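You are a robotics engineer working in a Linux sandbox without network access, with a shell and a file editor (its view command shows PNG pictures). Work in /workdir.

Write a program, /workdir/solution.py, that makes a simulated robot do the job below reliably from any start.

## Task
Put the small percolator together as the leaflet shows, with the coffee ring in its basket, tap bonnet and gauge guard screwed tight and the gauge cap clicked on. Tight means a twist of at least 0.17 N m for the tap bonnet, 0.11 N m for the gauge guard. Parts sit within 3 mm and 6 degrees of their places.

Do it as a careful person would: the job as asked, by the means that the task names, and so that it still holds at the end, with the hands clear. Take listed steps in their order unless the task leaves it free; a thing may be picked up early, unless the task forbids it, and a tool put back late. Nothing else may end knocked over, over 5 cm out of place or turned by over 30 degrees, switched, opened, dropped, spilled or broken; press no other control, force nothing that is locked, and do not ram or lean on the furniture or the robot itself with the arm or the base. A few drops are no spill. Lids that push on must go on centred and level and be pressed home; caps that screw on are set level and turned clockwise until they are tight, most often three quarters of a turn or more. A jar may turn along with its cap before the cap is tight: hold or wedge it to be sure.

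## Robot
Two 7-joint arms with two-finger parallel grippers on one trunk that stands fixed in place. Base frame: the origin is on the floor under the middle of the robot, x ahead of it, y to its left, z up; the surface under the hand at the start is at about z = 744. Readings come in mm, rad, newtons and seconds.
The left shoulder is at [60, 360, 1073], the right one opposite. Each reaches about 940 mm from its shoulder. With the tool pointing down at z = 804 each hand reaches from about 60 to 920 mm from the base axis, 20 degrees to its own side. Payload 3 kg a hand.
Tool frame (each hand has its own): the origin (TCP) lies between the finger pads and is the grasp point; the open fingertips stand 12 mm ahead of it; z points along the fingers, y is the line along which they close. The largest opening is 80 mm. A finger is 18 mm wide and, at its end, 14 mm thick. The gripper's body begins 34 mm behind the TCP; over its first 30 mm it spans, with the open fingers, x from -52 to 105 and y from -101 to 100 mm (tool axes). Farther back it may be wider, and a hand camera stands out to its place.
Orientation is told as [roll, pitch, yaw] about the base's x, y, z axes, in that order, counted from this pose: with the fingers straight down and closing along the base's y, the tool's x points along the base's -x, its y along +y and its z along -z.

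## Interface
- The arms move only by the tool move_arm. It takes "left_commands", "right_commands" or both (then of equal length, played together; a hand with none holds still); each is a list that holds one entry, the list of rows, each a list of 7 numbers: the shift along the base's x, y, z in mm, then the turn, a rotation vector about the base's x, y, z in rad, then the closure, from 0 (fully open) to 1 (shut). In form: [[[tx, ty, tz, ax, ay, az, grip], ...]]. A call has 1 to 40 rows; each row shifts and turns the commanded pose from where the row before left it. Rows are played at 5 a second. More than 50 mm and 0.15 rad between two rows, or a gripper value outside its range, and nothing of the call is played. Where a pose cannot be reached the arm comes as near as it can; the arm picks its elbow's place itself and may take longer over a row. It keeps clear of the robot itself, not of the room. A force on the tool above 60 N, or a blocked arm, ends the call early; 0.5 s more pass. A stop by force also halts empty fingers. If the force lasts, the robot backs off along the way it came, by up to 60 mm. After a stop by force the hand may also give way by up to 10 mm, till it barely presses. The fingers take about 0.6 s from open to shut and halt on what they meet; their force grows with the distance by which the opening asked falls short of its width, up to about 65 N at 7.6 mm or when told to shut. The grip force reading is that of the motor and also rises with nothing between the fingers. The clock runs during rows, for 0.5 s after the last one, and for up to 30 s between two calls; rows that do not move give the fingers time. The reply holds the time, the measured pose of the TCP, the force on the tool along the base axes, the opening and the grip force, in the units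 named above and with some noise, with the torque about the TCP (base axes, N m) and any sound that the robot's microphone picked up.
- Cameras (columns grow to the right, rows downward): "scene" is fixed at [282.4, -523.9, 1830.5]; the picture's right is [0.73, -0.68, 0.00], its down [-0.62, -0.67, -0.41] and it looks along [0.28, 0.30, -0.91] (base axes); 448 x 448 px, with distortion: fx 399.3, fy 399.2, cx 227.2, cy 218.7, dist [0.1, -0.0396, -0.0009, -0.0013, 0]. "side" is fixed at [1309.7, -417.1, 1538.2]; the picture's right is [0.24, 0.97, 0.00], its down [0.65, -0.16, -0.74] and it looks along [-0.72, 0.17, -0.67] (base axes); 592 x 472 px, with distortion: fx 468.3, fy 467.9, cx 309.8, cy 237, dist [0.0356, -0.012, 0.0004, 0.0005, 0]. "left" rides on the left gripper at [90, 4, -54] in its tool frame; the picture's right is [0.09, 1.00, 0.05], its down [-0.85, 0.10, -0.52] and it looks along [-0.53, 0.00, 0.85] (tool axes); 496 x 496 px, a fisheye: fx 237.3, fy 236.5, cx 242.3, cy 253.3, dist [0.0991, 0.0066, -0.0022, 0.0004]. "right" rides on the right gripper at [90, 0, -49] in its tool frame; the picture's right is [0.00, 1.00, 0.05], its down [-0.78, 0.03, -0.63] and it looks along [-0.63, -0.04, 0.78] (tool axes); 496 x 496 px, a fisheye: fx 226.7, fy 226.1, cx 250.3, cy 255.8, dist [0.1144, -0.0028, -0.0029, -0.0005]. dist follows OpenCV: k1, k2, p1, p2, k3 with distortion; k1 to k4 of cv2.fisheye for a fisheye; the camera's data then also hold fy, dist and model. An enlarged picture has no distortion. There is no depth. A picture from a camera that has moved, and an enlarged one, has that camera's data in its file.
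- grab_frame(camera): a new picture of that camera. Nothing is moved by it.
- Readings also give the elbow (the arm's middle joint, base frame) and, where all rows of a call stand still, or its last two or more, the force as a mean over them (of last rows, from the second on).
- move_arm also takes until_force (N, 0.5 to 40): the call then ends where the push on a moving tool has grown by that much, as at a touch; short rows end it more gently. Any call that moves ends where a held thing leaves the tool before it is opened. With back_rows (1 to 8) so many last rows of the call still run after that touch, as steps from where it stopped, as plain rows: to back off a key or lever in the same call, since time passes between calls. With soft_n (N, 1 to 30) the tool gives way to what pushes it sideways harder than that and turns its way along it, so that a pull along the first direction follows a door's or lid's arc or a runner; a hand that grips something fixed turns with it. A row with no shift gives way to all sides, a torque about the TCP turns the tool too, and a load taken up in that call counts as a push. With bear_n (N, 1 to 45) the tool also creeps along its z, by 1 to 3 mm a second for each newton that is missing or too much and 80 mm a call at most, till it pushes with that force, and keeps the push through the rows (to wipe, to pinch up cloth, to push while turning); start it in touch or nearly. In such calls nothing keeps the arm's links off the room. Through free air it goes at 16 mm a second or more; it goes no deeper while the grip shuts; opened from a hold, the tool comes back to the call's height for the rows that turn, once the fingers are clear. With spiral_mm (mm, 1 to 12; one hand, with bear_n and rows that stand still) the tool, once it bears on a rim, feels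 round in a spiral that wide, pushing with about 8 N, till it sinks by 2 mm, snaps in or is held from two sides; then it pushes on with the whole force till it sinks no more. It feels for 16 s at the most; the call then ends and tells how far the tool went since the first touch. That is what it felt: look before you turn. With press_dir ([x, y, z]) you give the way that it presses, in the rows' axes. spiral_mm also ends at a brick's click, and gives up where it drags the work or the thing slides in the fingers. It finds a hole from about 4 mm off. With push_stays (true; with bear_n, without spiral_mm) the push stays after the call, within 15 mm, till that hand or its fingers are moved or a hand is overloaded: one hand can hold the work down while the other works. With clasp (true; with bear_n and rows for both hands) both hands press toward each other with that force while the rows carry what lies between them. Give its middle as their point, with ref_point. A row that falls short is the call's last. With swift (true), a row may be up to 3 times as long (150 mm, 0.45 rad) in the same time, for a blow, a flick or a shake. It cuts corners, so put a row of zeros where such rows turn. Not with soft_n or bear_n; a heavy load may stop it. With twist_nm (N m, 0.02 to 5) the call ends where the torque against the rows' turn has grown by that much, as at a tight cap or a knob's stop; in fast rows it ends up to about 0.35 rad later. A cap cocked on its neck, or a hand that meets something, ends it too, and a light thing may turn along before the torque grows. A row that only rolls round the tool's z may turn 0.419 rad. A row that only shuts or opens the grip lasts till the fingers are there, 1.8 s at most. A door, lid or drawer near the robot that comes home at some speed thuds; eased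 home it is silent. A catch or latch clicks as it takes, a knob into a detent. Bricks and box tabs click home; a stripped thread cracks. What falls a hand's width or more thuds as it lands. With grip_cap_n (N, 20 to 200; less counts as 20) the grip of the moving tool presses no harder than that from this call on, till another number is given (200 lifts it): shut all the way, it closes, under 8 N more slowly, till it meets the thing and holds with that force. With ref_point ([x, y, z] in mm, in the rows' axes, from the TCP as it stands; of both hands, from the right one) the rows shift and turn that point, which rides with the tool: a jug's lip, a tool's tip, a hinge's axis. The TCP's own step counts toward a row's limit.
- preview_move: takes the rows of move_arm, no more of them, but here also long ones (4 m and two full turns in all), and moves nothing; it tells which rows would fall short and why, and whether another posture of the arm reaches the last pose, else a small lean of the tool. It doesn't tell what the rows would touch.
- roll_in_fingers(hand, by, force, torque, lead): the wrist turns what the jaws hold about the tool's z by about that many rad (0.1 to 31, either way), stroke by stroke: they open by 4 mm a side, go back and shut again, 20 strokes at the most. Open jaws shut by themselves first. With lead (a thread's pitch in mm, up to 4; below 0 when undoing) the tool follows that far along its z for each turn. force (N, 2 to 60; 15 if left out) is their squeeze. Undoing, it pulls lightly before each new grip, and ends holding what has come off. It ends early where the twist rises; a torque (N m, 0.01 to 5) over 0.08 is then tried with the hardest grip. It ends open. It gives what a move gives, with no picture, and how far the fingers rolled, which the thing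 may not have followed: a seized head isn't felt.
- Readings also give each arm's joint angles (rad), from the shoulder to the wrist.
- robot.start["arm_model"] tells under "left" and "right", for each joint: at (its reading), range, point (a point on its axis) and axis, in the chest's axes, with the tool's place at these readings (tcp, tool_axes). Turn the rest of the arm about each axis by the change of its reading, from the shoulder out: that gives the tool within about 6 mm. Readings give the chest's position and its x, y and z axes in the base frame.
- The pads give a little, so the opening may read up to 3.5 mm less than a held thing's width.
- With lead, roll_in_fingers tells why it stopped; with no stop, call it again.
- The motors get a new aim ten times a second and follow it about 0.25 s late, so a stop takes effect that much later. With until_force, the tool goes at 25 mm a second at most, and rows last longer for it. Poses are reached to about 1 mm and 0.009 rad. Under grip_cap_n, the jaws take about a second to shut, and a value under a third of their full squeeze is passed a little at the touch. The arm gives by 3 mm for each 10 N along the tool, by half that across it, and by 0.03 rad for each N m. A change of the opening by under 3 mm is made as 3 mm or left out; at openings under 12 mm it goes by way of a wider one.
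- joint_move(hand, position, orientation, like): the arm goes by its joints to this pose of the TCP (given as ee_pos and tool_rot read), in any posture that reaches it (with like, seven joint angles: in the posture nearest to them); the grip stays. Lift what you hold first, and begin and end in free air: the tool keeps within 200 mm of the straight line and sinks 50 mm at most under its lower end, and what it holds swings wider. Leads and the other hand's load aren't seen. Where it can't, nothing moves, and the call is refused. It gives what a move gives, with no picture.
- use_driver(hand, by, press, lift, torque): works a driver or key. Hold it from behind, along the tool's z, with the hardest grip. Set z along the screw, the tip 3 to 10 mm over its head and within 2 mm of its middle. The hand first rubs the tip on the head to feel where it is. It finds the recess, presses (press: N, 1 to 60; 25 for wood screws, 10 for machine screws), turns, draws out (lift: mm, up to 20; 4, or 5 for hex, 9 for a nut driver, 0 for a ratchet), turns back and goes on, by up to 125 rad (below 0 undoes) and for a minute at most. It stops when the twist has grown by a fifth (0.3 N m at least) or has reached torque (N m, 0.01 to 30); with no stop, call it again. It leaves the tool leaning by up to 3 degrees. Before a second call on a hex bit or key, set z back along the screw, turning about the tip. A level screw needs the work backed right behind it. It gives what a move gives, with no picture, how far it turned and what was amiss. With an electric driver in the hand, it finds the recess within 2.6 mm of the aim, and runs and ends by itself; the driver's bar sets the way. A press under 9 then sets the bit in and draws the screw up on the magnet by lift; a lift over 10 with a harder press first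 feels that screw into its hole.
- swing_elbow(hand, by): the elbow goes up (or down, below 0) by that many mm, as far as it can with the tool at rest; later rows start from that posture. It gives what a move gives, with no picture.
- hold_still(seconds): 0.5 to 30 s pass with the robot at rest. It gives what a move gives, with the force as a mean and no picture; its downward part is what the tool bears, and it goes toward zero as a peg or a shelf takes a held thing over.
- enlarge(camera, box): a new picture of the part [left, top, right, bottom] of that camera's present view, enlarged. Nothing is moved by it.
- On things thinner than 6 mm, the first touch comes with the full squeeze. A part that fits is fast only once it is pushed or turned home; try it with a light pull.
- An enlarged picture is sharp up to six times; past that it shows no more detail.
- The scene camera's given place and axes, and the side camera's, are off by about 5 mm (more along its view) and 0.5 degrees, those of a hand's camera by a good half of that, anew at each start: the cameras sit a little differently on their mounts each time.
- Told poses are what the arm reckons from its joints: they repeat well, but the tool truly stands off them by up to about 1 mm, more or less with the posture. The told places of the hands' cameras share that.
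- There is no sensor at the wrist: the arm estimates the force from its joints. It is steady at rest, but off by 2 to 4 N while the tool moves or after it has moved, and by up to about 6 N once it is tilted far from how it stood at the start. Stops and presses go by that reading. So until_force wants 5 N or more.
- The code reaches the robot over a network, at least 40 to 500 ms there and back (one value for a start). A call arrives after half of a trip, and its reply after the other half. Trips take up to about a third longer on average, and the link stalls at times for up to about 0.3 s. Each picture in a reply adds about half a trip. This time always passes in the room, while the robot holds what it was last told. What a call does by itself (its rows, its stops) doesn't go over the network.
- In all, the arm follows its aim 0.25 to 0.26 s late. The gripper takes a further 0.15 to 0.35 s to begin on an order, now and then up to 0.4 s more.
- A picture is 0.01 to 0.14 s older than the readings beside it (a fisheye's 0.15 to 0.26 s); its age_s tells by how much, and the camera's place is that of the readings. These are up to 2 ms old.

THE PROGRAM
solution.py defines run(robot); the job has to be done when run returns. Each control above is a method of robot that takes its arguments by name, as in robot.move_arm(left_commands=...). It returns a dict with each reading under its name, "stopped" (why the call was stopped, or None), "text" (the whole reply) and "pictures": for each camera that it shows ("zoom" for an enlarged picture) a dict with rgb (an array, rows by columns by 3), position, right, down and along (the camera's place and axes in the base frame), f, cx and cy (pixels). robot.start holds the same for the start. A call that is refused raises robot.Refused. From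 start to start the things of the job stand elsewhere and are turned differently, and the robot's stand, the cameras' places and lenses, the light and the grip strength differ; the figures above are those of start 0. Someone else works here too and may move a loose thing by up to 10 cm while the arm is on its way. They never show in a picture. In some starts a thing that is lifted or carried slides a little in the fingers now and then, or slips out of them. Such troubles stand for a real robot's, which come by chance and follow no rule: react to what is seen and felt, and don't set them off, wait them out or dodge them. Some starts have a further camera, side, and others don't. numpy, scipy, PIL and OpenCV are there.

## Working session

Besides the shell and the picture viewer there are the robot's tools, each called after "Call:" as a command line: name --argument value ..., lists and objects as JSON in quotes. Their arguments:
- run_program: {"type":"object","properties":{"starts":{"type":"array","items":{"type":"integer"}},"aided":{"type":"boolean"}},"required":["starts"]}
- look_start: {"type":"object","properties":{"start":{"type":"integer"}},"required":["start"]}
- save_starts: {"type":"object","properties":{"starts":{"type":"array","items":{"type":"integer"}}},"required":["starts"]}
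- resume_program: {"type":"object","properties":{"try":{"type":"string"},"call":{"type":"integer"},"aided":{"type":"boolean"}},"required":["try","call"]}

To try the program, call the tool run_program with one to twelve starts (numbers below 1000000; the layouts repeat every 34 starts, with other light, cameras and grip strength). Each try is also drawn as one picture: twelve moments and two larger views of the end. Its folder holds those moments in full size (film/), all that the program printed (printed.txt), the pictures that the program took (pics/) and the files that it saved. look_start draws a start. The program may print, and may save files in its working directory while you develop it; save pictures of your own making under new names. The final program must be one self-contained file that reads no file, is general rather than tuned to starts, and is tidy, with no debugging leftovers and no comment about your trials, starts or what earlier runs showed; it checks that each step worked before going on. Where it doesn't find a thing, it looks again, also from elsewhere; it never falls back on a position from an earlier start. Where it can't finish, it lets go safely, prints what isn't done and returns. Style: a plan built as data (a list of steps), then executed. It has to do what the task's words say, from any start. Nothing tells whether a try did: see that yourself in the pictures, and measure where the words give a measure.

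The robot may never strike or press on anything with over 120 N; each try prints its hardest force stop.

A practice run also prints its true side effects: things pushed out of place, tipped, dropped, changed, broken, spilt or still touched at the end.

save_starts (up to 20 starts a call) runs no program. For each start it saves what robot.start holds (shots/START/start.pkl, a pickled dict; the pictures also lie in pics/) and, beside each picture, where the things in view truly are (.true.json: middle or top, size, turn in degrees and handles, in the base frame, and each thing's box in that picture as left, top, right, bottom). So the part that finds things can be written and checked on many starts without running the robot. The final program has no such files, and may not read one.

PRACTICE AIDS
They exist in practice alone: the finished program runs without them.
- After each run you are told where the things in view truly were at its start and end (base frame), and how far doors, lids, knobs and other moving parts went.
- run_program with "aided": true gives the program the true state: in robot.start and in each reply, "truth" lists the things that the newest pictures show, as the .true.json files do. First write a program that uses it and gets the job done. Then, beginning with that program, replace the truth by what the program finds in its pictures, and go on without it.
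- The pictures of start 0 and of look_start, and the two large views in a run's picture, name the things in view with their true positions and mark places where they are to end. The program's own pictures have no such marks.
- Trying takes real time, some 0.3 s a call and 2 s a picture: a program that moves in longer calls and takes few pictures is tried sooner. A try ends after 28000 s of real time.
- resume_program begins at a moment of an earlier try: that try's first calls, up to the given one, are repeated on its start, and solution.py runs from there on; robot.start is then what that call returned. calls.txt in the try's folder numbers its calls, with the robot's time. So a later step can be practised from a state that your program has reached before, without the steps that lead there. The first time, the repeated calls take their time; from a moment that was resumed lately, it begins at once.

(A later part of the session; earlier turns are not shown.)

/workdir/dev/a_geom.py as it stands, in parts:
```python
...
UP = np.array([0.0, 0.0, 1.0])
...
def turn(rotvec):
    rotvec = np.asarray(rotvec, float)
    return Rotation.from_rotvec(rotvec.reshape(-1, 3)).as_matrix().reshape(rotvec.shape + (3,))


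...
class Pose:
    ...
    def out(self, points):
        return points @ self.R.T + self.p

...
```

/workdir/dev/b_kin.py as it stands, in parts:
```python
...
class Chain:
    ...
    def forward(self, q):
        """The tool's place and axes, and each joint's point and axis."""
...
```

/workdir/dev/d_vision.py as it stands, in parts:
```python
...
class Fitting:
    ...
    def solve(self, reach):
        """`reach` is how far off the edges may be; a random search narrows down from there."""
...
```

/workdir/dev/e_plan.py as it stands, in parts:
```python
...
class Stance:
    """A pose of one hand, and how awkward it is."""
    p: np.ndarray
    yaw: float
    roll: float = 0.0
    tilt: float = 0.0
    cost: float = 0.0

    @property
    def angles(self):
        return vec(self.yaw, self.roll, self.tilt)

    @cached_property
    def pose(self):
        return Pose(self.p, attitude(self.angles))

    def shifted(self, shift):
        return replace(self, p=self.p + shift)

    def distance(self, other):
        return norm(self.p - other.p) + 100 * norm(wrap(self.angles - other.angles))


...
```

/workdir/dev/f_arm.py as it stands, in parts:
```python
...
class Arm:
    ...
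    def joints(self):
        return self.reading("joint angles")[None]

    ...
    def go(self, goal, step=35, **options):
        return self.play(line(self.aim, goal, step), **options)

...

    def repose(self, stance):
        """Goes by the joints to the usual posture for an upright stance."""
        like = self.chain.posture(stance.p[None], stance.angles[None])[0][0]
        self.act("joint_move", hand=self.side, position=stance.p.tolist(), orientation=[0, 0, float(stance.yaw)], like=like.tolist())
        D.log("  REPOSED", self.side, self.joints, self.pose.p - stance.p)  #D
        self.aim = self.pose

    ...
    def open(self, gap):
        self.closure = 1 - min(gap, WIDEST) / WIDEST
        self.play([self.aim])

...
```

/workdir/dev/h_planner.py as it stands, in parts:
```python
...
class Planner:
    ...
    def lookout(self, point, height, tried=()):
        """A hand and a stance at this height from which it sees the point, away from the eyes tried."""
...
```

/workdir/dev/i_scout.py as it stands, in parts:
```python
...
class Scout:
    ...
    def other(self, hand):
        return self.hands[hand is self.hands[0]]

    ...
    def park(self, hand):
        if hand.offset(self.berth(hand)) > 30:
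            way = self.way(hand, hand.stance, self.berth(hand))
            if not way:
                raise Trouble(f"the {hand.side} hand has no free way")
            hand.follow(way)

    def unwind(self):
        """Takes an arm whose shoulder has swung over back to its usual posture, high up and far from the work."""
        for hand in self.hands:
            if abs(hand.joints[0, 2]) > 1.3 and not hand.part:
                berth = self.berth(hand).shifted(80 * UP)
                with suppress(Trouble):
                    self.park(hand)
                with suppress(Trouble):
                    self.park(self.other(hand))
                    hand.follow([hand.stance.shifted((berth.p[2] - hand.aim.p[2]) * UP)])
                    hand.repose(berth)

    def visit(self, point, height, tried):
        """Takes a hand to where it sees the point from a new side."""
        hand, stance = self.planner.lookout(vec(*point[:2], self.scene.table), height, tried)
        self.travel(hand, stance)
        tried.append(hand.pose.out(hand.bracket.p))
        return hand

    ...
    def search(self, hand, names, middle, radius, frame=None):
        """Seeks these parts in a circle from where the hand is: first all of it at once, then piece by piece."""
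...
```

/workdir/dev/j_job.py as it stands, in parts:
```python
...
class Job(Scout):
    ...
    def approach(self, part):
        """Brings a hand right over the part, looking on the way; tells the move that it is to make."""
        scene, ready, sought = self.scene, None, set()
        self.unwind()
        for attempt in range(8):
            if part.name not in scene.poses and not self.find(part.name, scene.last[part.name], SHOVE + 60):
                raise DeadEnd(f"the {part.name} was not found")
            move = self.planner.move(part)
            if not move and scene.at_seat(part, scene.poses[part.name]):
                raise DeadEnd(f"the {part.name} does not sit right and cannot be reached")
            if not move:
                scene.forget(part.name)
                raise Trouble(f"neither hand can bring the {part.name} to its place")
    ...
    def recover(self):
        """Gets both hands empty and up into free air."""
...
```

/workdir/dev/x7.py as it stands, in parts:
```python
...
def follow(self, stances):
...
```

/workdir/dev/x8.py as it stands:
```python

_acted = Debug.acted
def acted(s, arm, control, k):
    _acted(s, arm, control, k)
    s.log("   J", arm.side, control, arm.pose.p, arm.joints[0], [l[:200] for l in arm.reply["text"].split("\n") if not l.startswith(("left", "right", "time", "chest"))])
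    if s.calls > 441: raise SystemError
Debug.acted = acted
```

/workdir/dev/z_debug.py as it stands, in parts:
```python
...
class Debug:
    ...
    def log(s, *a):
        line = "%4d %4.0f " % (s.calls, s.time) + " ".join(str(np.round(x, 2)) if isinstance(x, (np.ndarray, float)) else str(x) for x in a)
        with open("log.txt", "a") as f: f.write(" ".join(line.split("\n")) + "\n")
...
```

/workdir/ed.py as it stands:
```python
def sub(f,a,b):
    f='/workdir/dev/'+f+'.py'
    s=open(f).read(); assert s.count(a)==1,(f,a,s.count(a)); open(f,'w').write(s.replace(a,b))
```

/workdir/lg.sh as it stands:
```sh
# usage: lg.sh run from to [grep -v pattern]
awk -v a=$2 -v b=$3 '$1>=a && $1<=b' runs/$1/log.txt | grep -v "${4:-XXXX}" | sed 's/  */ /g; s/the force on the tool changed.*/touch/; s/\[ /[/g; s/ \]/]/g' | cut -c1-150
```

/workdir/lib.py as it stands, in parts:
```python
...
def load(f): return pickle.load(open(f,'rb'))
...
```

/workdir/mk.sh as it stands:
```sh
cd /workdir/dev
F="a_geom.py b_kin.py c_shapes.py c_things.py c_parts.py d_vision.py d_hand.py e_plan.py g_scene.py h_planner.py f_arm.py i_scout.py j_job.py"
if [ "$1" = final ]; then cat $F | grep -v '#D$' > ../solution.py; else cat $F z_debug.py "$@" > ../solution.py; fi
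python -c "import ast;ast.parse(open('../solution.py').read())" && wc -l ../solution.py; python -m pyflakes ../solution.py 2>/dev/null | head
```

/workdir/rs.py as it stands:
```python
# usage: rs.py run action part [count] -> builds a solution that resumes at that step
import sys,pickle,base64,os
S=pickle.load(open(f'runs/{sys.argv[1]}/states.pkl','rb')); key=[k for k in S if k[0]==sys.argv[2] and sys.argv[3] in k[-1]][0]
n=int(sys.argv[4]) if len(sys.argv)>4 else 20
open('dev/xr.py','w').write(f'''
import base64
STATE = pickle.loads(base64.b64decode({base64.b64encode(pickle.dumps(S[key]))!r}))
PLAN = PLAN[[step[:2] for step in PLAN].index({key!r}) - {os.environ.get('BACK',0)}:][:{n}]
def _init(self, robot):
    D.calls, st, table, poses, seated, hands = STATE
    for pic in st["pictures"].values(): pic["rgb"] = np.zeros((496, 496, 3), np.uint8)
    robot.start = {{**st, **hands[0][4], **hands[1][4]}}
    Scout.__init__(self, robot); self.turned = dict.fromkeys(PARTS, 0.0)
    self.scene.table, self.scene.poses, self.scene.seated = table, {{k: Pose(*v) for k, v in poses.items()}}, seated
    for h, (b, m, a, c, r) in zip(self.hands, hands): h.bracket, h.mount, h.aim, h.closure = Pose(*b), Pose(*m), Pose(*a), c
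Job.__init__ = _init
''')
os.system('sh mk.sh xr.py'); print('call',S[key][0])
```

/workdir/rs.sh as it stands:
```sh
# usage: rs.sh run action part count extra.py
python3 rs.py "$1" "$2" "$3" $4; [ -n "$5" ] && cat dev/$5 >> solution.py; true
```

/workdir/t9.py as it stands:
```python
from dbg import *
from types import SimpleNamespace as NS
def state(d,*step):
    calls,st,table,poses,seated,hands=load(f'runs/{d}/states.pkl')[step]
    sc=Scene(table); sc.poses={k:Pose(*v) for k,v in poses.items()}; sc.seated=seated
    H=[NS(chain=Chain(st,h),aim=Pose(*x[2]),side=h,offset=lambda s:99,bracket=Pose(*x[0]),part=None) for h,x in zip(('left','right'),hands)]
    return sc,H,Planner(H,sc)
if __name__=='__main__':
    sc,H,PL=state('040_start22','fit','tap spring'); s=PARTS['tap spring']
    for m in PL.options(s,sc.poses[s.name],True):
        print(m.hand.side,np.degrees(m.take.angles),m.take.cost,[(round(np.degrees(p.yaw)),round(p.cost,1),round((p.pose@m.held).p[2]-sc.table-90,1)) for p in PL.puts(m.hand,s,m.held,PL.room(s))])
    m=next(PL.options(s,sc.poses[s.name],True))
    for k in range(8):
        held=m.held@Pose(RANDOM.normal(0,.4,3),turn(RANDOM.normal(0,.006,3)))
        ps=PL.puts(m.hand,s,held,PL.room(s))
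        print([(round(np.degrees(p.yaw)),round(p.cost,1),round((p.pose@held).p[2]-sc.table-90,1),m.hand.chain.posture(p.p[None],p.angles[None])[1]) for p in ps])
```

```bash
cd /workdir && cat > t52.py <<'E'
from t9 import *
first=True
for d in sorted(glob.glob('runs/05[4579]_*')+glob.glob('runs/04[6-9]_*')+glob.glob('runs/05[0-3]_*')):
    if not os.path.exists(d+'/states.pkl'): continue
    S=load(d+'/states.pkl'); out=[]
    for k,v in S.items():
        for h,x in zip(('left','right'),v[5]):
            q=x[4][h+'_joint angles']
            if q[5]<0.4 or abs(q[2])>1.2 or abs(q[4])>1.6: out.append('%s/%s %s q3 %.1f q5 %.1f q6 %.2f'%(k[0][:2],k[-1][:8],h[0],q[2],q[4],q[5]))
    if first: print(v[1]['arm_model']['right']['range']); first=False
    if out: print(d[5:],' | '.join(out))
E
export OMP_NUM_THREADS=1 OPENBLAS_NUM_THREADS=1; python3 t52.py; ls -d runs/05[0-79]_* runs/04[6-9]_* | wc -l; grep -c "held up on its way (None" runs/0[45]*/log.txt | grep -v ":0"
```

```text
[[-2.86234, 2.86234], [-1.72788, 1.72788], [-2.86234, 2.86234], [0.10472, 3.03687], [-2.86234, 2.86234], [-0.57596, 3.12414], [-3.64774, 2.07694]]
047_start102 fi/bonnet r q3 0.3 q5 -1.0 q6 0.17 | fi/gauge gu r q3 -0.6 q5 -0.3 q6 0.20
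047_start103 pl/seat cup r q3 0.5 q5 0.3 q6 -0.13
048_start104 pl/seat cup l q3 -2.1 q5 -1.6 q6 0.63 | fi/tap spri l q3 -2.1 q5 -0.6 q6 1.09 | fi/bonnet l q3 -2.1 q5 -1.4 q6 0.90 | sc/bonnet l q3 -2.0 q5 -1.3 q6 0.78
048_start105 sc/bonnet l q3 0.9 q5 0.2 q6 -0.09
048_start106 pl/seat cup r q3 0.3 q5 0.1 q6 0.19 | fi/bonnet r q3 0.6 q5 0.1 q6 0.39 | sc/bonnet r q3 0.3 q5 0.2 q6 -0.29
048_start107 pl/seat cup l q3 -0.3 q5 0.6 q6 0.14 | fi/bonnet l q3 -0.0 q5 0.2 q6 0.10 | sc/bonnet l q3 -0.1 q5 0.3 q6 0.17 | fi/gauge gu l q3 -0.1 q5 -0.8 q6 0.25
048_start108 pl/seat cup l q3 -0.4 q5 -0.1 q6 0.12 | fi/bonnet r q3 -0.1 q5 -1.5 q6 0.12
048_start109 pl/seat cup r q3 0.6 q5 0.4 q6 0.21 | fi/bonnet r q3 0.4 q5 0.5 q6 0.23
048_start112 fi/coffee r r q3 0.4 q5 -0.4 q6 0.28
048_start113 pl/seat cup l q3 0.2 q5 -0.3 q6 0.38 | fi/bonnet l q3 -0.1 q5 0.1 q6 0.37
048_start114 pl/seat cup r q3 0.4 q5 0.4 q6 0.18
048_start127 pl/seat cup r q3 0.5 q5 0.2 q6 0.35 | fi/bonnet r q3 0.5 q5 0.2 q6 0.38
049_start104 sc/bonnet l q3 -2.0 q5 -1.3 q6 0.78
051_start110 pl/seat cup r q3 0.2 q5 0.4 q6 -0.00 | fi/bonnet r q3 0.2 q5 0.9 q6 0.12 | sc/bonnet r q3 0.1 q5 1.1 q6 -0.04 | fi/gauge gu r q3 0.5 q5 1.0 q6 0.07
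051_start114 pl/seat cup r q3 0.3 q5 0.4 q6 0.19 | fi/gauge gu r q3 0.3 q5 0.6 q6 0.09
054_start115 pl/seat cup l q3 0.0 q5 -0.4 q6 0.20 | fi/bonnet l q3 -0.5 q5 0.6 q6 0.22 | sc/bonnet r q3 0.7 q5 -1.8 q6 0.26 | fi/gauge gu r q3 0.3 q5 -0.8 q6 0.37
054_start116 pl/seat cup r q3 0.2 q5 0.5 q6 0.11 | fi/bonnet r q3 0.1 q5 0.7 q6 0.23 | sc/bonnet r q3 0.2 q5 1.8 q6 0.34 | fi/gauge gu r q3 -1.9 q5 -1.3 q6 0.31
054_start117 pl/seat cup l q3 -0.5 q5 0.6 q6 0.19 | fi/gauge gu l q3 -0.4 q5 0.2 q6 0.20
054_start118 pl/seat cup l q3 -0.3 q5 -0.4 q6 0.22 | fi/bonnet r q3 -0.0 q5 -1.0 q6 0.25
054_start119 fi/bonnet l q3 -0.4 q5 0.4 q6 0.30 | sc/bonnet l q3 -0.7 q5 -0.7 q6 -0.22
054_start120 pl/seat cup l q3 0.4 q5 -0.4 q6 0.18 | fi/bonnet l q3 0.0 q5 -0.3 q6 0.15 | fi/gauge gu l q3 0.8 q5 -0.5 q6 0.15
057_start128 pl/seat cup l q3 0.1 q5 -0.1 q6 0.36 | fi/bonnet l q3 -0.2 q5 0.3 q6 0.35 | fi/gauge gu l q3 -0.1 q5 -0.1 q6 0.29
057_start130 pl/seat cup l q3 -0.1 q5 0.5 q6 0.14 | fi/bonnet l q3 -0.2 q5 0.6 q6 0.16 | sc/bonnet l q3 -0.1 q5 0.3 q6 0.21 | fi/gauge gu l q3 -0.1 q5 -0.3 q6 0.05
057_start131 fi/bonnet r q3 0.0 q5 -1.1 q6 0.24 | fi/gauge gu r q3 -1.4 q5 0.9 q6 0.00
057_start132 fi/bonnet r q3 0.2 q5 -0.8 q6 0.09 | sc/bonnet r q3 0.3 q5 -0.6 q6 0.17 | fi/gauge gu r q3 -1.0 q5 0.8 q6 0.11 | sc/gauge gu r q3 -2.3 q5 -0.3 q6 0.92
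057_start133 pl/seat cup r q3 -0.2 q5 -0.9 q6 0.26 | fi/bonnet r q3 -0.3 q5 -0.9 q6 0.27 | sc/bonnet r q3 -0.5 q5 -0.8 q6 0.33
057_start135 sc/bonnet l q3 0.5 q5 -1.9 q6 0.32
059_start140 fi/bonnet r q3 0.3 q5 0.7 q6 0.23
059_start141 pl/seat cup l q3 -0.1 q5 0.5 q6 0.12 | fi/bonnet l q3 -0.0 q5 0.3 q6 0.09 | sc/bonnet l q3 -0.2 q5 0.3 q6 0.18 | fi/gauge gu l q3 0.3 q5 -0.5 q6 0.04
059_start142 pl/seat cup l q3 -0.4 q5 -0.2 q6 0.12 | fi/bonnet l q3 -0.1 q5 -0.8 q6 -0.09 | fi/gauge gu l q3 0.8 q5 -1.1 q6 0.21
059_start143 pl/seat cup r q3 0.4 q5 0.2 q6 0.12 | fi/bonnet r q3 0.5 q5 0.2 q6 0.09 | sc/bonnet r q3 0.1 q5 1.7 q6 0.41 | fi/gauge gu r q3 0.6 q5 0.7 q6 0.39
059_start144 pl/seat cup r q3 0.5 q5 0.7 q6 0.08 | fi/bonnet r q3 -0.0 q5 0.9 q6 0.15 | sc/bonnet r q3 0.1 q5 1.2 q6 0.15 | fi/gauge gu r q3 -2.0 q5 1.9 q6 -0.48
059_start145 pl/seat cup r q3 0.4 q5 0.5 q6 0.06 | fi/bonnet r q3 0.1 q5 0.1 q6 -0.04 | sc/bonnet r q3 -0.2 q5 1.8 q6 0.46 | fi/gauge gu r q3 0.3 q5 0.9 q6 0.01
059_start146 fi/coffee r r q3 0.3 q5 -0.4 q6 0.27 | sc/bonnet l q3 -0.5 q5 0.3 q6 -0.28
059_start147 pl/seat cup l q3 0.2 q5 -0.3 q6 0.39 | fi/bonnet l q3 -0.2 q5 0.2 q6 0.34 | fi/gauge gu l q3 -0.4 q5 -0.1 q6 0.37
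50
runs/042_start40/log.txt:2
runs/048_start108/log.txt:2
runs/059_start142/log.txt:2
runs/059_start144/log.txt:10
```

```bash
cd /workdir && python3 - <<'E'
from ed import sub
sub('f_arm','''    @property
    def gap(self):''','''    @property
    def wound(self):
        """Whether the shoulder has swung over or the wrist has flipped."""
        q = self.joints[0]
        return abs(q[2]) > 1.3 or q[5] < 0 and abs(q[4]) > 1.5

    @property
    def gap(self):''')
sub('f_arm','''    def repose(self, stance):''','''    def climb(self, height):
        """Raises the hand by shoulder and elbow alone, as the wrist may stand at its limits; tells how far it falls short."""
        for _ in range(10):
            if height - self.aim.p[2] > 10:
                at, _, points, axes = (each[0] for each in self.chain.forward(self.joints))
                levers = np.cross(axes[:4], at - points[:4])
                turns = levers @ np.linalg.solve(levers.T @ levers + 900 * np.eye(3), min(40, height - self.aim.p[2]) * UP)
                self.go(Pose(self.aim.p + turns @ levers, turn(turns @ axes[:4]) @ self.aim.R))
        return height - self.aim.p[2]

    def repose(self, stance):''')
sub('i_scout','''        """Takes an arm whose shoulder has swung over back to its usual posture, high up and far from the work."""
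        for hand in self.hands:
            if abs(hand.joints[0, 2]) > 1.3 and not hand.part:
                berth = self.berth(hand).shifted(80 * UP)
                with suppress(Trouble):
                    self.park(hand)
                with suppress(Trouble):
                    self.park(self.other(hand))
                    hand.follow([hand.stance.shifted((berth.p[2] - hand.aim.p[2]) * UP)])
                    hand.repose(berth)
''','''        """Takes an arm that has wound itself up back to its usual posture, high over the work."""
        for hand in self.hands:
            if hand.wound:
                berth = self.berth(hand).shifted(80 * UP)
                with suppress(Trouble):
                    self.park(hand)
                with suppress(Trouble):
                    self.park(self.other(hand))
                    if hand.climb(berth.p[2]) < 40:
                        hand.repose(berth)
''')
sub('i_scout','''        hand, stance = self.planner.lookout(''','''        self.unwind()
        hand, stance = self.planner.lookout(''')
sub('j_job','''        with suppress(Trouble):
            self.recover()
            self.unwind()
''','''        with suppress(Trouble):
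            self.recover()
        self.unwind()
''')
E
sed -i 's/s.calls > 441/s.calls > 460/' dev/x8.py && sh rs.sh 059_start144 fit "gauge guard" 1 x8.py
```

```text
2452 ../solution.py
call 430
```

Call:
resume_program --try "059_start144" --call 430

```text
start 144: the program ran to its end; ended at 822 s after 32 calls; force stops 0; side effects: none; picture: runs/062_start144/film.png
truly, at the start (base frame, mm): pump stem middle [657.0, 132.0, 820.0], turned -48.0 degrees; stem spring middle [605.0, 123.0, 753.0], turned -83.0 degrees; coffee basket middle [595.0, 250.0, 770.0], turned -128.0 degrees; coffee filter ring middle [537.0, -385.0, 754.0], turned -9.0 degrees; spreader plate middle [494.0, 130.0, 753.0], turned 49.0 degrees; percolator lid middle [679.0, -453.0, 769.0], turned 106.0 degrees; tap seat cup middle [473.0, 274.0, 764.0], turned -101.0 degrees; tap spring middle [469.0, 237.0, 752.0], turned -62.0 degrees; sight tube middle [638.0, -337.0, 809.0], turned -89.0 degrees; tap bonnet middle [416.0, 258.0, 773.0], turned -4.0 degrees; gauge guard middle [705.0, -306.0, 808.0], turned -142.0 degrees; gauge cap middle [527.0, -523.0, 757.0], turned 26.0 degrees; small percolator middle [606.0, -97.0, 854.0], turned -46.0 degrees; basket tray middle [548.0, 190.0, 747.0], turned -75.0 degrees
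truly, at the end (base frame, mm): percolator lid middle [622.0, -80.0, 982.0], turned 111.0 degrees; sight tube middle [638.0, -337.0, 809.0], turned -89.0 degrees; tap bonnet middle [535.0, -175.0, 858.0], turned -17.0 degrees; gauge guard middle [638.0, -198.0, 890.0], turned -82.0 degrees; gauge cap middle [527.0, -523.0, 757.0], turned 26.0 degrees; small percolator middle [605.0, -100.0, 854.0], turned -43.0 degrees; lid tray middle [621.0, -420.0, 753.0], turned -81.0 degrees
  self.recover()
    ~~~~~~~~~~~~^^
  File "solution.py", line 2153, in recover
    hand.shift(40 * UP, 10)
    ~~~~~~~~~~^^^^^^^^^^^^^
  File "solution.py", line 1461, in shift
    return self.go(self.aim.shifted(shift), step, **options)
           ~~~~~~~^^^^^^^^^^^^^^^^^^^^^^^^^^^^^^^^^^^^^^^^^^
  File "solution.py", line 1458, in go
    return self.play(line(self.aim, goal, step), **options)
           ~~~~~~~~~^^^^^^^^^^^^^^^^^^^^^^^^^^^^^^^^^^^^^^^
  File "solution.py", line 1448, in play
    self.act("move_arm", **{f"{self.side}_commands": [rows]}, **options)
    ~~~~~~~~^^^^^^^^^^^^^^^^^^^^^^^^^^^^^^^^^^^^^^^^^^^^^^^^^^^^^^^^^^^^
  File "solution.py", line 1440, in act
    D.acted(self, control, arguments)  #D
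    ~~~~~~~^^^^^^^^^^^^^^^^^^^^^^^^^^
  File "solution.py", line 2458, in acted
    if s.calls > 460: raise SystemError
                      ^^^^^^^^^^^^^^^^^
SystemError
```

```bash
cd /workdir && cut -c1-320 runs/062_start144/log.txt | sed 's/  */ /g' | grep -v "refine\|examine" | head -22; n=$(grep "STEP fit coffee ring" runs/059_start145/log.txt | awk '{print $1}'); sh lg.sh 059_start145 $n $((n+45)) "refine\|suspect\|tray\|examine\|travel"
```

```text
 430 0 STEP fit gauge guard
 431 769 J right swing_elbow [ 533.7 -175. 924.6] [ 2.76 -0.35 -2.14 2.25 2.01 -0.42 -1.97] []
 432 771 J right move_arm [ 511.2 -229. 1018.3] [ 2.35 -0.1 -1.95 2.12 2.84 -0.57 -2.76] []
 433 772 J right swing_elbow [ 511. -228.9 1018.4] [ 2.35 -0.1 -1.95 2.12 2.83 -0.57 -2.76] []
 434 773 J right move_arm [ 508.1 -234.8 1018.3] [ 2.31 -0.08 -1.94 2.13 2.87 -0.56 -2.79] []
 435 774 J right move_arm [ 509.5 -235.7 1057.8] [ 2.34 0.11 -1.95 2.14 2.86 -0.57 -2.79] []
 436 775 J right move_arm [ 510.3 -235. 1097. ] [ 2.35 0.26 -1.95 2.13 2.82 -0.58 -2.76] []
 437 777 J right move_arm [ 510.3 -234.6 1136.1] [ 2.38 0.39 -1.98 2.13 2.79 -0.57 -2.73] []
 438 778 J right move_arm [ 510.4 -234.7 1156.5] [ 2.38 0.45 -2.01 2.12 2.82 -0.57 -2.76] []
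 439 784 J right joint_move [ 324. -660.6 1156.5] [-0.84 -0.5 -0.01 2.35 -0. 1.29 0. ] []
 439 784 REPOSED right [[-0.84 -0.5 -0.01 2.35 -0. 1.29 0. ]] [ 0.03 -0.2 -0.24]
 439 784 plan right direct [30. 0. 0.] [90. 0. -0.] 4.25
 440 787 J right move_arm [ 323.8 -660.4 1156.4] [-0.84 -0.5 -0.01 2.35 -0. 1.29 0. ] []
 440 787 travel right [ 704.51 -307.15 902.36] [30. 0. 0.]
 441 792 J right move_arm [ 703.8 -306.2 903.8] [-0.28 0.53 0.4 1.83 -0.27 0.84 -0.27] []
 443 792 plan right direct [30. 0. 0.] [90. 0. -0.] 0.68
 444 797 J right move_arm [ 704.6 -306.8 862.7] [-0.26 0.6 0.37 1.83 -0.3 0.77 -0.25] []
 445 797 at gauge guard m 0.74 s 0.89 d [ 0.4 -0.1 -0.4] lean 0.0 #2
 446 800 J right move_arm [ 704.6 -307. 862.4] [-0.26 0.6 0.37 1.83 -0.3 0.77 -0.25] []
 446 800 shut gap 21.8 miss [ 0.67 0.05 -0. ]
 447 800 held gauge guard m 0.72 s 0.89 d [ 1.1 -0.3 0.1] lean 1.0 #3
 448 802 J right move_arm [ 704.6 -307.5 892.2] [-0.27 0.55 0.39 1.83 -0.27 0.82 -0.27] []
 114 162 pot percolator m 0.59 s 0.73 d [0.2 -0.7 1.5] lean 0.0 err [-1.9 -2. -0.2] #75
 114 162 inspect basket m 0.62 s 0.89 d [0.2 0.4 0.1] lean 0.1 err [-0.9 -1.6 0.9] #76
 114 162 off [-0.32 -0.36 0.1] 0.11
 114 162 TRUE [0.34 0.24 148.5] tilt 0 yaw 82.0 pot [719.25 -348.67 734.] -73.0
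 114 162 STEP fit coffee ring
 114 162 plan right direct [120. 0. -22.] [75. -0. -22.] 10.26
 121 171 plan right direct [-135. 0. -22.] [-120. 0. -22.] 10.11
 127 184 plan right direct [-135. 0. -22.] [-120. 0. -22.] 7.24
 129 189 at coffee ring m 0.72 s 0.93 d [0.1 0. 0.4] lean 0.0 err [1. -0.9 -0.1] #87
 143 207 FACING -0.6 [35.4, 35.1, 34.2, 35.4]
 144 209 shut gap 34.2 miss [-0.12 -0.25 -0.]
 145 209 held coffee ring m 0.82 s 0.82 d [-0.1 0.4 -0.1] lean 0.9 err [1.1 -0.8 -0.1] #88
 148 215 held coffee ring m 0.73 s 0.82 d [-0. -0. -0.2] lean 0.5 err [1.3 -0.2 0.4] #89
 150 215 pot percolator m 0.69 s 0.42 d [-1.8 -1. -1.7] lean 0.0 err [1. -1. -1.9] #90
 152 218 held coffee ring m 0.80 s 0.82 d [-0.1 -0. 0.2] lean 0.2 err [0.9 -0.2 0.1] #91
 152 218 pot percolator m 0.63 s 0.45 d [0.3 -0. 0.5] lean 0.0 err [1.3 -1. -1.4] #92
 152 218 onto basket m 0.69 s 0.69 d [0.8 1.5 1.3] lean 0.8 err [1.1 0.5 1.] #93
 153 221 lowered to 209.84 floor 209.91 off [-0.9 0.93] F [0. 2. 0.2]
 154 221 held coffee ring m 0.83 s 0.81 d [0.1 0.1 -0.] lean 0.2 err [1.2 -0.2 -0.2] #94
 154 221 TRUE [0.34 0.24 210.] tilt 1 yaw -16.0 pot [719.25 -348.67 734.] -73.0
 157 224 trails 0.66 coffee ring m 0.29 s 0.87 d [-2.3 4. 0.4] lean 5.1 err [-4.2 8.5 91.5] #95
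 159 224 pot percolator m 0.59 s 0.54 d [0.1 -0.7 1.4] lean 0.0 err [1.4 -1.7 0.] #96
 159 224 inspect coffee ring m 0.63 s 0.85 d [2. -7. -0.7] lean 0.4 err [-1. -1. -1.7] #97
 159 224 off [0.11 7.23 -0.24] 0.44
 159 224 TRUE [1.14 6.27 152.] tilt 0 yaw -7.0 pot [719.25 -348.67 734.] -73.0
```

```bash
cd /workdir && sh mk.sh >/dev/null; cat rg.py | head -30; python3 - <<'E'
import glob,re,numpy as np
for d in sorted(glob.glob('runs/04[4-9]_*')+glob.glob('runs/05[0-79]_*')):
    try: L=open(d+'/log.txt').read().split('\n')
    except: continue
    a=[i for i,l in enumerate(L) if 'STEP fit coffee ring' in l]; b=[i for i,l in enumerate(L) if 'STEP fit spreader' in l]
    if not a or not b: continue
    S=L[a[0]:b[0]]
    T=[l for l in S if 'TRUE' in l]; F=[l for l in S if 'FACING' in l]; P=[l for l in S if ' plan ' in l]; G=[l for l in S if 'shut gap' in l]
    if len(T)<2 or not F: continue
    v=lambda l:np.array(re.search(r'TRUE \[(.*?)\]',l).group(1).split(),float)
    print(d[5:].replace('start',''),'%.1f'%np.hypot(*v(T[-1])[:2]),'rel %.1f z%.0f'%(np.hypot(*v(T[-2])[:2]),v(T[-2])[2]),re.sub(' +',' ',F[-1].split('FACING')[1]),G[-1].split()[4],re.findall(r'\[(.*?)\]',P[-1])[-1].split()[-1])
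E
```

```text
import sys,re,numpy as np
def arr(s): return np.array([float(x) for x in s.split()])
for d in sys.argv[1:]:
    L=open(d+'/log.txt').read().split('\n')
    try: i=next(k for k,l in enumerate(L) if 'STEP fit coffee ring' in l)
    except StopIteration: continue
    j=next((k for k in range(i+1,len(L)) if 'STEP' in L[k]),len(L))
    b=[l for l in L[:i] if 'TRUE' in l]
    b=arr(re.search(r'TRUE \[(.*?)\]',b[-1]).group(1)) if b else np.zeros(3)
    seg=L[i:j]
    T=[l for l in seg if 'TRUE' in l]
    plan=[l for l in seg if ' plan ' in l][-1]
    put=arr(re.findall(r'\[(.*?)\]',plan)[1])
    fac=[re.search(r'FACING (\S+)',l).group(1) for l in seg if 'FACING' in l]
    gap=[re.search(r'gap (\S+)',l).group(1) for l in seg if 'shut gap' in l]
    out=[]
    for l in T:
        p=arr(re.search(r'TRUE \[(.*?)\]',l).group(1)); py=float(l.split()[-1])
        a=np.radians(py-put[0]); v=(p-b)[:2]
        out.append((np.array([np.cos(a)*v[0]-np.sin(a)*v[1],np.sin(a)*v[0]+np.cos(a)*v[1]]).round(1),p[2],re.search(r'tilt (\S+)',l).group(1)))
    rel=[o for o in out if o[1]>180]; fin=out[-1]
    ms=[re.search(r'm (\S+)',l).group(1) for l in seg if ' held ' in l]
    print(d[5:],plan.split()[3],put,'fac',fac,'gap',gap,'rel',*(rel[-1] if rel else ()),'fin',fin[0],' '.join(ms))
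047_102 2.7 rel 0.8 z208  -2.27 [34.6, 35.7, 36.0, 35.3] 34.6 -22.
047_103 1.3 rel 2.0 z210  0.62 [36.1, 35.7, 35.0, 35.3] 34.6 -22.
048_104 0.5 rel 1.5 z208  -1.81 [34.4, 34.7, 35.6, 35.6] 34.4 -22.
048_105 1.7 rel 1.7 z152  -1.29 [34.3, 35.1, 35.5, 35.5] 33.9 -22.
048_106 0.9 rel 0.9 z210  -2.73 [34.6, 35.0, 34.2, 33.8] 33.8 -29.
048_107 3.3 rel 0.9 z209  -1.13 [36.1, 35.6, 34.7, 35.8] 34.6 -22.
048_108 0.8 rel 1.8 z209  -2.42 [35.7, 34.5, 35.4, 35.7] 34.5 -15.
048_109 0.9 rel 0.9 z209  0.26 [35.0, 33.8, 34.2, 35.2] 33.6 -29.
048_110 3.5 rel 3.5 z152  0.25 [35.3, 35.3, 34.6, 35.0] 34.2 -22.
048_112 2.6 rel 1.3 z209  0.22 [35.4, 34.5, 35.1, 35.4] 34.2 -22.
048_113 0.4 rel 0.4 z208  1.34 [35.4, 35.9, 35.2, 34.5] 34.5 -22.
048_114 1.4 rel 1.4 z209  -1.4 [36.3, 34.8, 35.3, 36.1] 34.6 -22.
048_127 1.4 rel 1.4 z208  -2.14 [34.9, 34.9, 35.8, 35.7] 34.4 -22.
051_110 0.9 rel 2.3 z208  0.67 [35.7, 35.7, 34.6, 35.3] 34.6 -22.
051_114 1.4 rel 1.9 z208  -2.62 [35.5, 34.8, 35.9, 35.9] 34.8 -22.
054_115 3.9 rel 3.9 z152  0.07 [34.6, 35.3, 35.8, 35.6] 34.6 -15.
054_116 1.6 rel 1.0 z208  -0.55 [34.4, 35.5, 35.9, 35.5] 34.4 -22.
054_117 0.4 rel 0.7 z210  -2.19 [35.1, 34.3, 35.4, 35.6] 34.6 -22.
054_118 1.3 rel 1.3 z210  -1.11 [35.5, 35.5, 34.6, 35.0] 34.3 -22.
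054_119 0.7 rel 1.6 z208  -2.13 [35.3, 35.0, 35.6, 36.3] 34.6 -22.
054_120 1.8 rel 1.8 z210  1.26 [35.9, 35.9, 34.8, 35.4] 34.6 -22.
056_121 1.0 rel 0.9 z209  0.6 [35.1, 35.6, 35.8, 35.4] 34.4 -22.
057_128 0.6 rel 0.9 z208  -1.18 [35.3, 36.0, 35.6, 34.6] 34.2 -22.
057_129 2.7 rel 0.5 z208  -1.07 [35.4, 34.4, 34.3, 35.4] 34.3 -22.
057_130 1.7 rel 0.3 z209  -0.28 [35.0, 34.0, 35.0, 35.5] 34.0 -22.
057_131 2.6 rel 1.6 z208  -0.69 [34.4, 35.2, 35.6, 35.2] 34.4 -15.
057_132 2.0 rel 0.8 z211  0.36 [36.0, 35.8, 34.8, 35.0] 34.5 -22.
057_133 0.8 rel 0.8 z210  -0.79 [34.0, 35.5, 35.9, 35.1] 33.7 -36.
057_134 4.2 rel 4.2 z152  -2.09 [35.8, 35.3, 34.3, 35.5] 34.3 -22.
057_135 0.7 rel 0.7 z209  -1.91 [34.6, 35.6, 35.9, 35.4] 34.6 -22.
059_140 1.2 rel 1.2 z209  0.23 [35.4, 34.7, 35.3, 35.5] 34.3 -0.
059_141 2.8 rel 1.4 z209  -1.14 [35.9, 35.2, 34.4, 35.4] 34.4 -22.
059_142 2.1 rel 1.1 z211  -1.35 [36.0, 34.6, 35.6, 36.1] 34.8 -15.
059_143 2.1 rel 0.9 z210  0.35 [34.9, 33.8, 34.2, 35.1] 33.6 -29.
059_144 3.1 rel 1.7 z209  0.98 [35.8, 35.8, 35.5, 34.6] 34.6 -22.
059_145 6.4 rel 6.4 z152  -0.6 [35.4, 35.1, 34.2, 35.4] 34.2 -22.
059_146 2.2 rel 2.6 z208  -1.52 [35.2, 34.2, 34.6, 35.4] 34.2 -22.
059_147 0.4 rel 0.6 z209  1.24 [35.9, 35.5, 34.3, 35.5] 34.7 -22.
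```

```bash
cd /workdir && cat dev/c_things.py | cut -c1-200 | sed -n 1,90p; cat dev/d_hand.py | head -16
```

```text
def pipe(toward, height, radius, length):
    """A pipe that leaves the pot's wall."""
    axes = turn(heading(toward) * UP) @ turn(vec(0, pi / 2, 0))
    return Lathe([(0, 0), (radius, 0), (radius, length), (0, length)], Pose(84 * unit(toward) + height * UP, axes))


def circle(radius, height):
    return spun(vec(radius, height), np.arange(8) * pi / 4)


def spring(radius, height, wire, colour):
    coil = Coil(radius, height, wire)
    return Shape(coil, spots=[(colour, coil.core[48::3])], lying=FLAT, spins=6)


def holder(x, y, inner, top):
    return Blank([(inner, TRAY_FLOOR), (inner + 3.2, TRAY_FLOOR), (inner + 3.2, top), (inner, top)], Pose(vec(x, y, 0)))


def tray(*holders):
    pieces = [Block((-135, -135, 0), (135, 135, TRAY_FLOOR - 0.1))]
    for side in np.arange(4) * pi / 2:
        pieces += [Rim([((139, -122, 9.3), (139, 122, 9.3))], 5, upright(AXIS, side)),
                   Fence([((x, -140, 12), (x, 140, 12)) for x in (136.5, 138, 139.5)], 2, upright(AXIS, side)),
                   Block((135.5, -127, 0), (137.9, 127, 9.2), upright(AXIS, side)),
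                   Block((184, -12, 0), (190, 12, 9.2), upright(AXIS, side + pi / 4))]
    square = circle(1, 0) @ turn(pi / 8 * UP) / cos(pi / 8)
    return Shape(*pieces, *holders, spots=[("blue", 126 * square + TRAY_FLOOR * UP), ("warm", 156 * square)],
                 yaws=span(-0.78, 0.78, 0.07), rough=0.6)


def leaflet():
    sheet = Pose(vec(0, 0, 1.5), turn(vec(0, rad(29), 0)))
    margins = [("grey", sheet.out(lattice([-1], [y], span(20, 280, 40)))) for y in (-190, 190)]
    return Shape(Block((-1, -210, 0), (1, 210, 297), sheet, "yz"), Block((4, -205, 10), (12, 205, 303), sheet),
                 spots=margins + [("warm", lattice([-25], span(-190, 190, 50), [0]))],
                 yaws=span(-0.8, 0.8, 0.06), rough=1.5)


TRAY_FLOOR, RIM = 4.0, 225.0
AXIS, TAP, GAUGE = vec(0, 0, 0), vec(130.7, 0, 0), 119 * level(rad(50))
STANDING, FLAT = [(0, 0)], [(90, 0)]
POT, TRAYS = "percolator", ("basket tray", "lid tray")
BODY = [(0, 5), (86.2, 5), (86.2, 55.6), (85.2, 55.7), (85.2, 223), (83, 223.2), (83, 58), (26, 58), (26, 72),
        (22.7, 72), (19.7, 65.5), (19.7, 61), (0, 61)]
FITTINGS = [
    Block((-25, 86, 188), (25, 112, 195), sharp="xy"), Block((-25, -112, 188), (25, -86, 195), sharp="xy"),
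    Lathe([(0, 45.5), (5.7, 45.5), (7.4, 67.5), (12.8, 67.5), (12.8, 73.5), (0, 73.5)], Pose(TAP)),
    Lathe([(9.4, 73.5), (12.8, 73.5), (12.8, 97.4), (10.7, 97.4), (9.4, 96.1)], Pose(TAP)),
    Lathe([(0, 62.8), (11.8, 62.8), (11.8, 81), (7.45, 81), (7.45, 88.3), (0, 88.3)], Pose(GAUGE)),
    pipe(TAP, 78, 6.9, 37), pipe(GAUGE, 69.5, 5.3, 28)]
POT_BODY, POT_FITTINGS = Shape(Lathe(BODY), rough=0.6), Shape(Blank(BODY), *FITTINGS)
SHAPES = {
    POT: Shape(Lathe(BODY), *FITTINGS, rough=0.3),
    "basket tray": tray(holder(90, -85, 20.4, 10.3), holder(-50, 100, 10.2, 10)),
    "lid tray": tray(holder(99.5, 99.5, 12.1, 24), holder(29.5, 99.5, 7.6, 24)),
    "leaflet": leaflet(),
    "pump stem": Shape(
        Lathe([(0, 0), (19.4, 0), (19.4, 1.3), (5, 7), (5, 68.6), (9, 68.6), (9, 71), (5, 71), (5, 148.3),
               (3.6, 149.7), (0, 149.7)]), spots=[("grey", along(20 * UP, 140 * UP, 15))], lying=[(96, 0)]),
    "stem spring": spring(7.93, 15.8, 0.9, "grey"),
    "basket": Shape(
        Lathe([(5.4, 0), (66, 0), (66, 41.7), (63.2, 41.7), (63.2, 1.5), (9, 1.5), (9, 47.9), (5.4, 47.9)]), rough=0.3),
    "coffee ring": Shape(
        Lathe([(20, 2), (26, 0), (41, 0), (47, 2.5), (52.4, 8.5), (47.5, 15.3), (41, 18.3), (26, 18.3),
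               (20.2, 16.2), (17, 13), (15.3, 9)]), rough=0.4),
    "spreader plate": Shape(
        Lathe([(9.8, 0), (68.2, 0), (68.2, 1.3), (13.5, 1.3), (13.5, 15.3), (9.8, 15.3)]), rough=0.3),
    "lid": Shape(
        Lathe([(0, 0), (81, 0), (81, 7.5), (87.8, 7.5), (87.8, 10.1), (8.5, 25), (8.5, 32.2), (16.3, 32.2),
               (16.3, 44), (14, 46.5), (0, 46.5)]), rough=0.3),
    "seat cup": Shape(
        Lathe([(0, 0), (6, 0), (9, 3.7), (9, 15.8), (4, 15.8), (4, 36.8), (3.2, 37.8), (0, 37.8)]),
        spots=[("red", circle(7, 12))], lying=FLAT),
    "tap spring": spring(6.62, 13.8, 0.8, "gold"),
    "bonnet": Shape(
        Lathe([(0, 21), (13.5, 21), (13.5, 0), (17.6, 0), (17.6, 9), (17, 9), (17, 24.7), (13, 28.8), (0, 28.8)]),
        Block((-9.5, -3.7, 28.8), (9.5, 3.7, 54.8), sharp="xyz"),
        spots=[("red", circle(2, 47)), ("black", circle(13, 13))], lying=[(92, 0), (103, 90)], spins=5),
    "gauge guard": Shape(
        Lathe([(7.8, 0), (10.85, 0), (10.85, 124.6), (8.7, 124.6), (7.8, 123.6)]),
        spots=[("black", circle(8, 113))], lying=FLAT),
    "sight tube": Shape(
        Lathe([(0, 0), (6.5, 0), (6.5, 125.3), (5.7, 126.6), (0, 126.6)]), spots=[("grey", circle(3, 123))], lying=FLAT),
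    "gauge cap": Shape(
        Lathe([(0, 18), (11, 18), (11, 0), (14.85, 0), (14.85, 8.1), (14.75, 8.1), (14.75, 19.7), (12, 23.8), (0, 23.8)]),
        spots=[("grey", circle(7, 22))], lying=FLAT),
}


@lru_cache
def hand_shape(gap):
    """The hand at this opening, with the edges of its fingers that its own camera sees."""
    a, z, t, g = 8.85, -5.0, 9.5, 3.8
    ends = np.array([
        ((a, 0, z), (a, t, z)), ((a, t, z), (a, t, 8)), ((a, 0, z), (a, 0, g - 2.2)), ((a, 14.4, z), (a, 14.4, 8)),
        ((a, 0, g - 2.2), (a, 1.6, g)), ((a, 1.6, g), (a, 0, g + 2.2)), ((a, 0, z), (2.2, 0, z)),
        ((2.2, 0, z), (0, 1.6, z)), ((0, 1.6, z), (-2.2, 0, z)), ((-2.2, 0, z), (-a, 0, z)),
        ((-a, 0, z), (-a, 8.4, z)), ((-a, 8.4, z), (a, 8.4, z)), ((8.55, 1, 10.4), (8.55, t, 10.4)),
        ((9.86, 25.7, -21), (9.86, 25.7, -31)), ((8.74, 15.26, z), (9.86, 25.7, -21)),
        ((-a, 8.4, z), (-10.36, 18.1, -24))]) + vec(0, gap / 2, 0)
    pieces = [Block((-30, -110, -100), (22, 110, -33)), Lines(np.r_[ends, ends * (1, -1, 1)], 1.0)]
    for at in (ORIGIN, upright((0, 0, 0), pi)):
        pieces += [Block((-8.3, gap / 2 + 1.7, -4.9), (8.3, gap / 2 + 14.2, 10.2), at),
                   Block((-8.3, -4, 0), (8.3, 2.5, 38), at @ Pose(vec(0, gap / 2 + 12, -6), turn(vec(-2.62, 0, 0))))]
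    return Shape(*pieces)
```

```bash
cd /workdir && python3 rg.py runs/04[78]_* runs/05[1479]_* 2>/dev/null | sed 's/  */ /g; s/start//' | awk '{ $NF=""; print }' | sed "s/ fac .* rel/ rel/; s/\] 0\.[0-9 .]*$/]/"; grep -n "^def attitude" -A6 dev/a_geom.py; COLS=3 SIZE=400 CROP=70 python3 dbg.py 059_start145:94b,97,97b
```

```text
047_102 right [ 75. 0. -22.] rel [-0. 0.] 208.0 1 fin [-2.2 0.5]
047_103 right [ 45. 0. -22.] rel [ 0. -0.] 210.0 1 fin [-0.7 0.7]
048_104 right [180. -0. -22.] rel [-1. 0.] 208.0 1 fin [-0. 0.]
048_105 right [-105. 0. -22.] rel [-2.2 0.4] 209.0 1 fin [-2.2 0.4]
048_106 right [-75. 0. -29.] rel [0. 0.] 210.0 1 fin [0. 0.]
048_107 right [105. 0. -22.] rel [-0.3 -1. ] 209.0 0 fin [-3.2 -0.2]
048_108 right [ 0. 0. -15.] rel [ 1. -1.] 209.0 1 fin [ 1. -0.] was was 0.85 0.76 0.75 
048_109 right [165. 0. -29.] rel [1. 0.3] 209.0 1 fin [1. 0.3]
048_110 right [ 30. 0. -22.] rel [-1.4 -0.4] 208.0 1 fin [-2.7 -0.7]
048_112 right [120. -0. -22.] rel [-0. 0.] 209.0 1 fin [-1.4 -0.4]
048_113 right [135. 0. -22.] rel [-0. 0.] 208.0 1 fin [-0. 0.]
048_114 right [-60. 0. -22.] rel [0.5 0.9] 209.0 1 fin [0.5 0.9]
048_127 right [105. 0. -22.] rel [ 0. -0.] 208.0 1 fin [ 0. -0.]
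051_110 right [ 30. 0. -22.] rel [0. 0.] 208.0 1 fin [-0.4 1.4]
051_114 right [-75. 0. -22.] rel [-1. 0.3] 208.0 1 fin [0.3 1. ] 0.82 stopped was 0.83 0.73 0.81 
054_115 right [165. 0. -15.] rel [-1. -0.3] 211.0 0 fin [-4.3 -3.2]
054_116 left [-75. 0. -22.] rel [-0.5 -1.9] 208.0 1 fin [-1.5 -1.7]
054_117 right [165. 0. -22.] rel [-1. -0.3] 210.0 1 fin [-0.7 -1.2]
054_118 right [-90. 0. -22.] rel [-0. -1.] 210.0 1 fin [-0. -1.]
054_119 right [120. -0. -22.] rel [ 0.4 -1.4] 208.0 1 fin [-0. 0.]
054_120 right [-75. 0. -22.] rel [-1. 0.3] 210.0 1 fin [-1. 0.3]
057_128 right [-60. 0. -22.] rel [-1.4 -0.4] 208.0 1 fin [-0.9 0.5]
057_129 right [120. 0. -22.] rel [-1.9 -1.2] 208.0 1 fin [-3.1 0.6]
057_130 right [105. 0. -22.] rel [-0.3 -1. ] 209.0 1 fin [ 1. -0.3]
057_131 right [ 30. 0. -15.] rel [-0.5 -0.9] 208.0 1 fin [-1. -1.7]
057_132 right [-105. 0. -22.] rel [-1. -0.2] 211.0 0 fin [-1.7 -1.5]
057_133 right [-30. 0. -36.] rel [0. 0.] 210.0 2 fin [0. 0.]
057_134 right [120. 0. -22.] rel [-0. 0.] 207.0 1 fin [-2.7 -0.7]
057_135 right [135. 0. -22.] rel [-0.7 -0.7] 209.0 1 fin [-0.7 -0.7]
059_140 right [150. 0. -0.] rel [-0.9 -0.5] 209.0 1 fin [ 1.4 -0.4]
059_141 right [ 90. 0. -22.] rel [-1. -2.] 209.0 1 fin [-2. -3.]
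059_142 right [ 0. 0. -15.] rel [ 0. -0.] 211.0 1 fin [-1. -1.] was was 0.78 0.70 0.74 
059_143 right [165. 0. -29.] rel [0.7 1.2] 210.0 1 fin [-0.5 1.9]
059_144 right [ 30. 0. -22.] rel [0. 0.] 209.0 1 fin [ 0.4 -1.4]
059_145 right [-120. 0. -22.] rel [0. 0.] 210.0 1 fin [-3.9 4.7]
059_146 right [ 45. 0. -22.] rel [ 0. -0.] 208.0 1 fin [ 0.7 -0.7]
059_147 right [ 75. 0. -22.] rel [-0. 0.] 209.0 1 fin [1. 0.3]
81:def attitude(angles):
82-    """The tool's axes for (yaw, roll, tilt); the tilt leans the hand to its camera's side."""
83-    return Rotation.from_euler("ZXY", angles * vec(1, 1, -1)).as_matrix() @ TOOL_DOWN
84-
85-
86-def lattice(*axes):
87-    return np.stack(np.meshgrid(*axes, indexing="ij"), -1).reshape(-1, len(axes))
```

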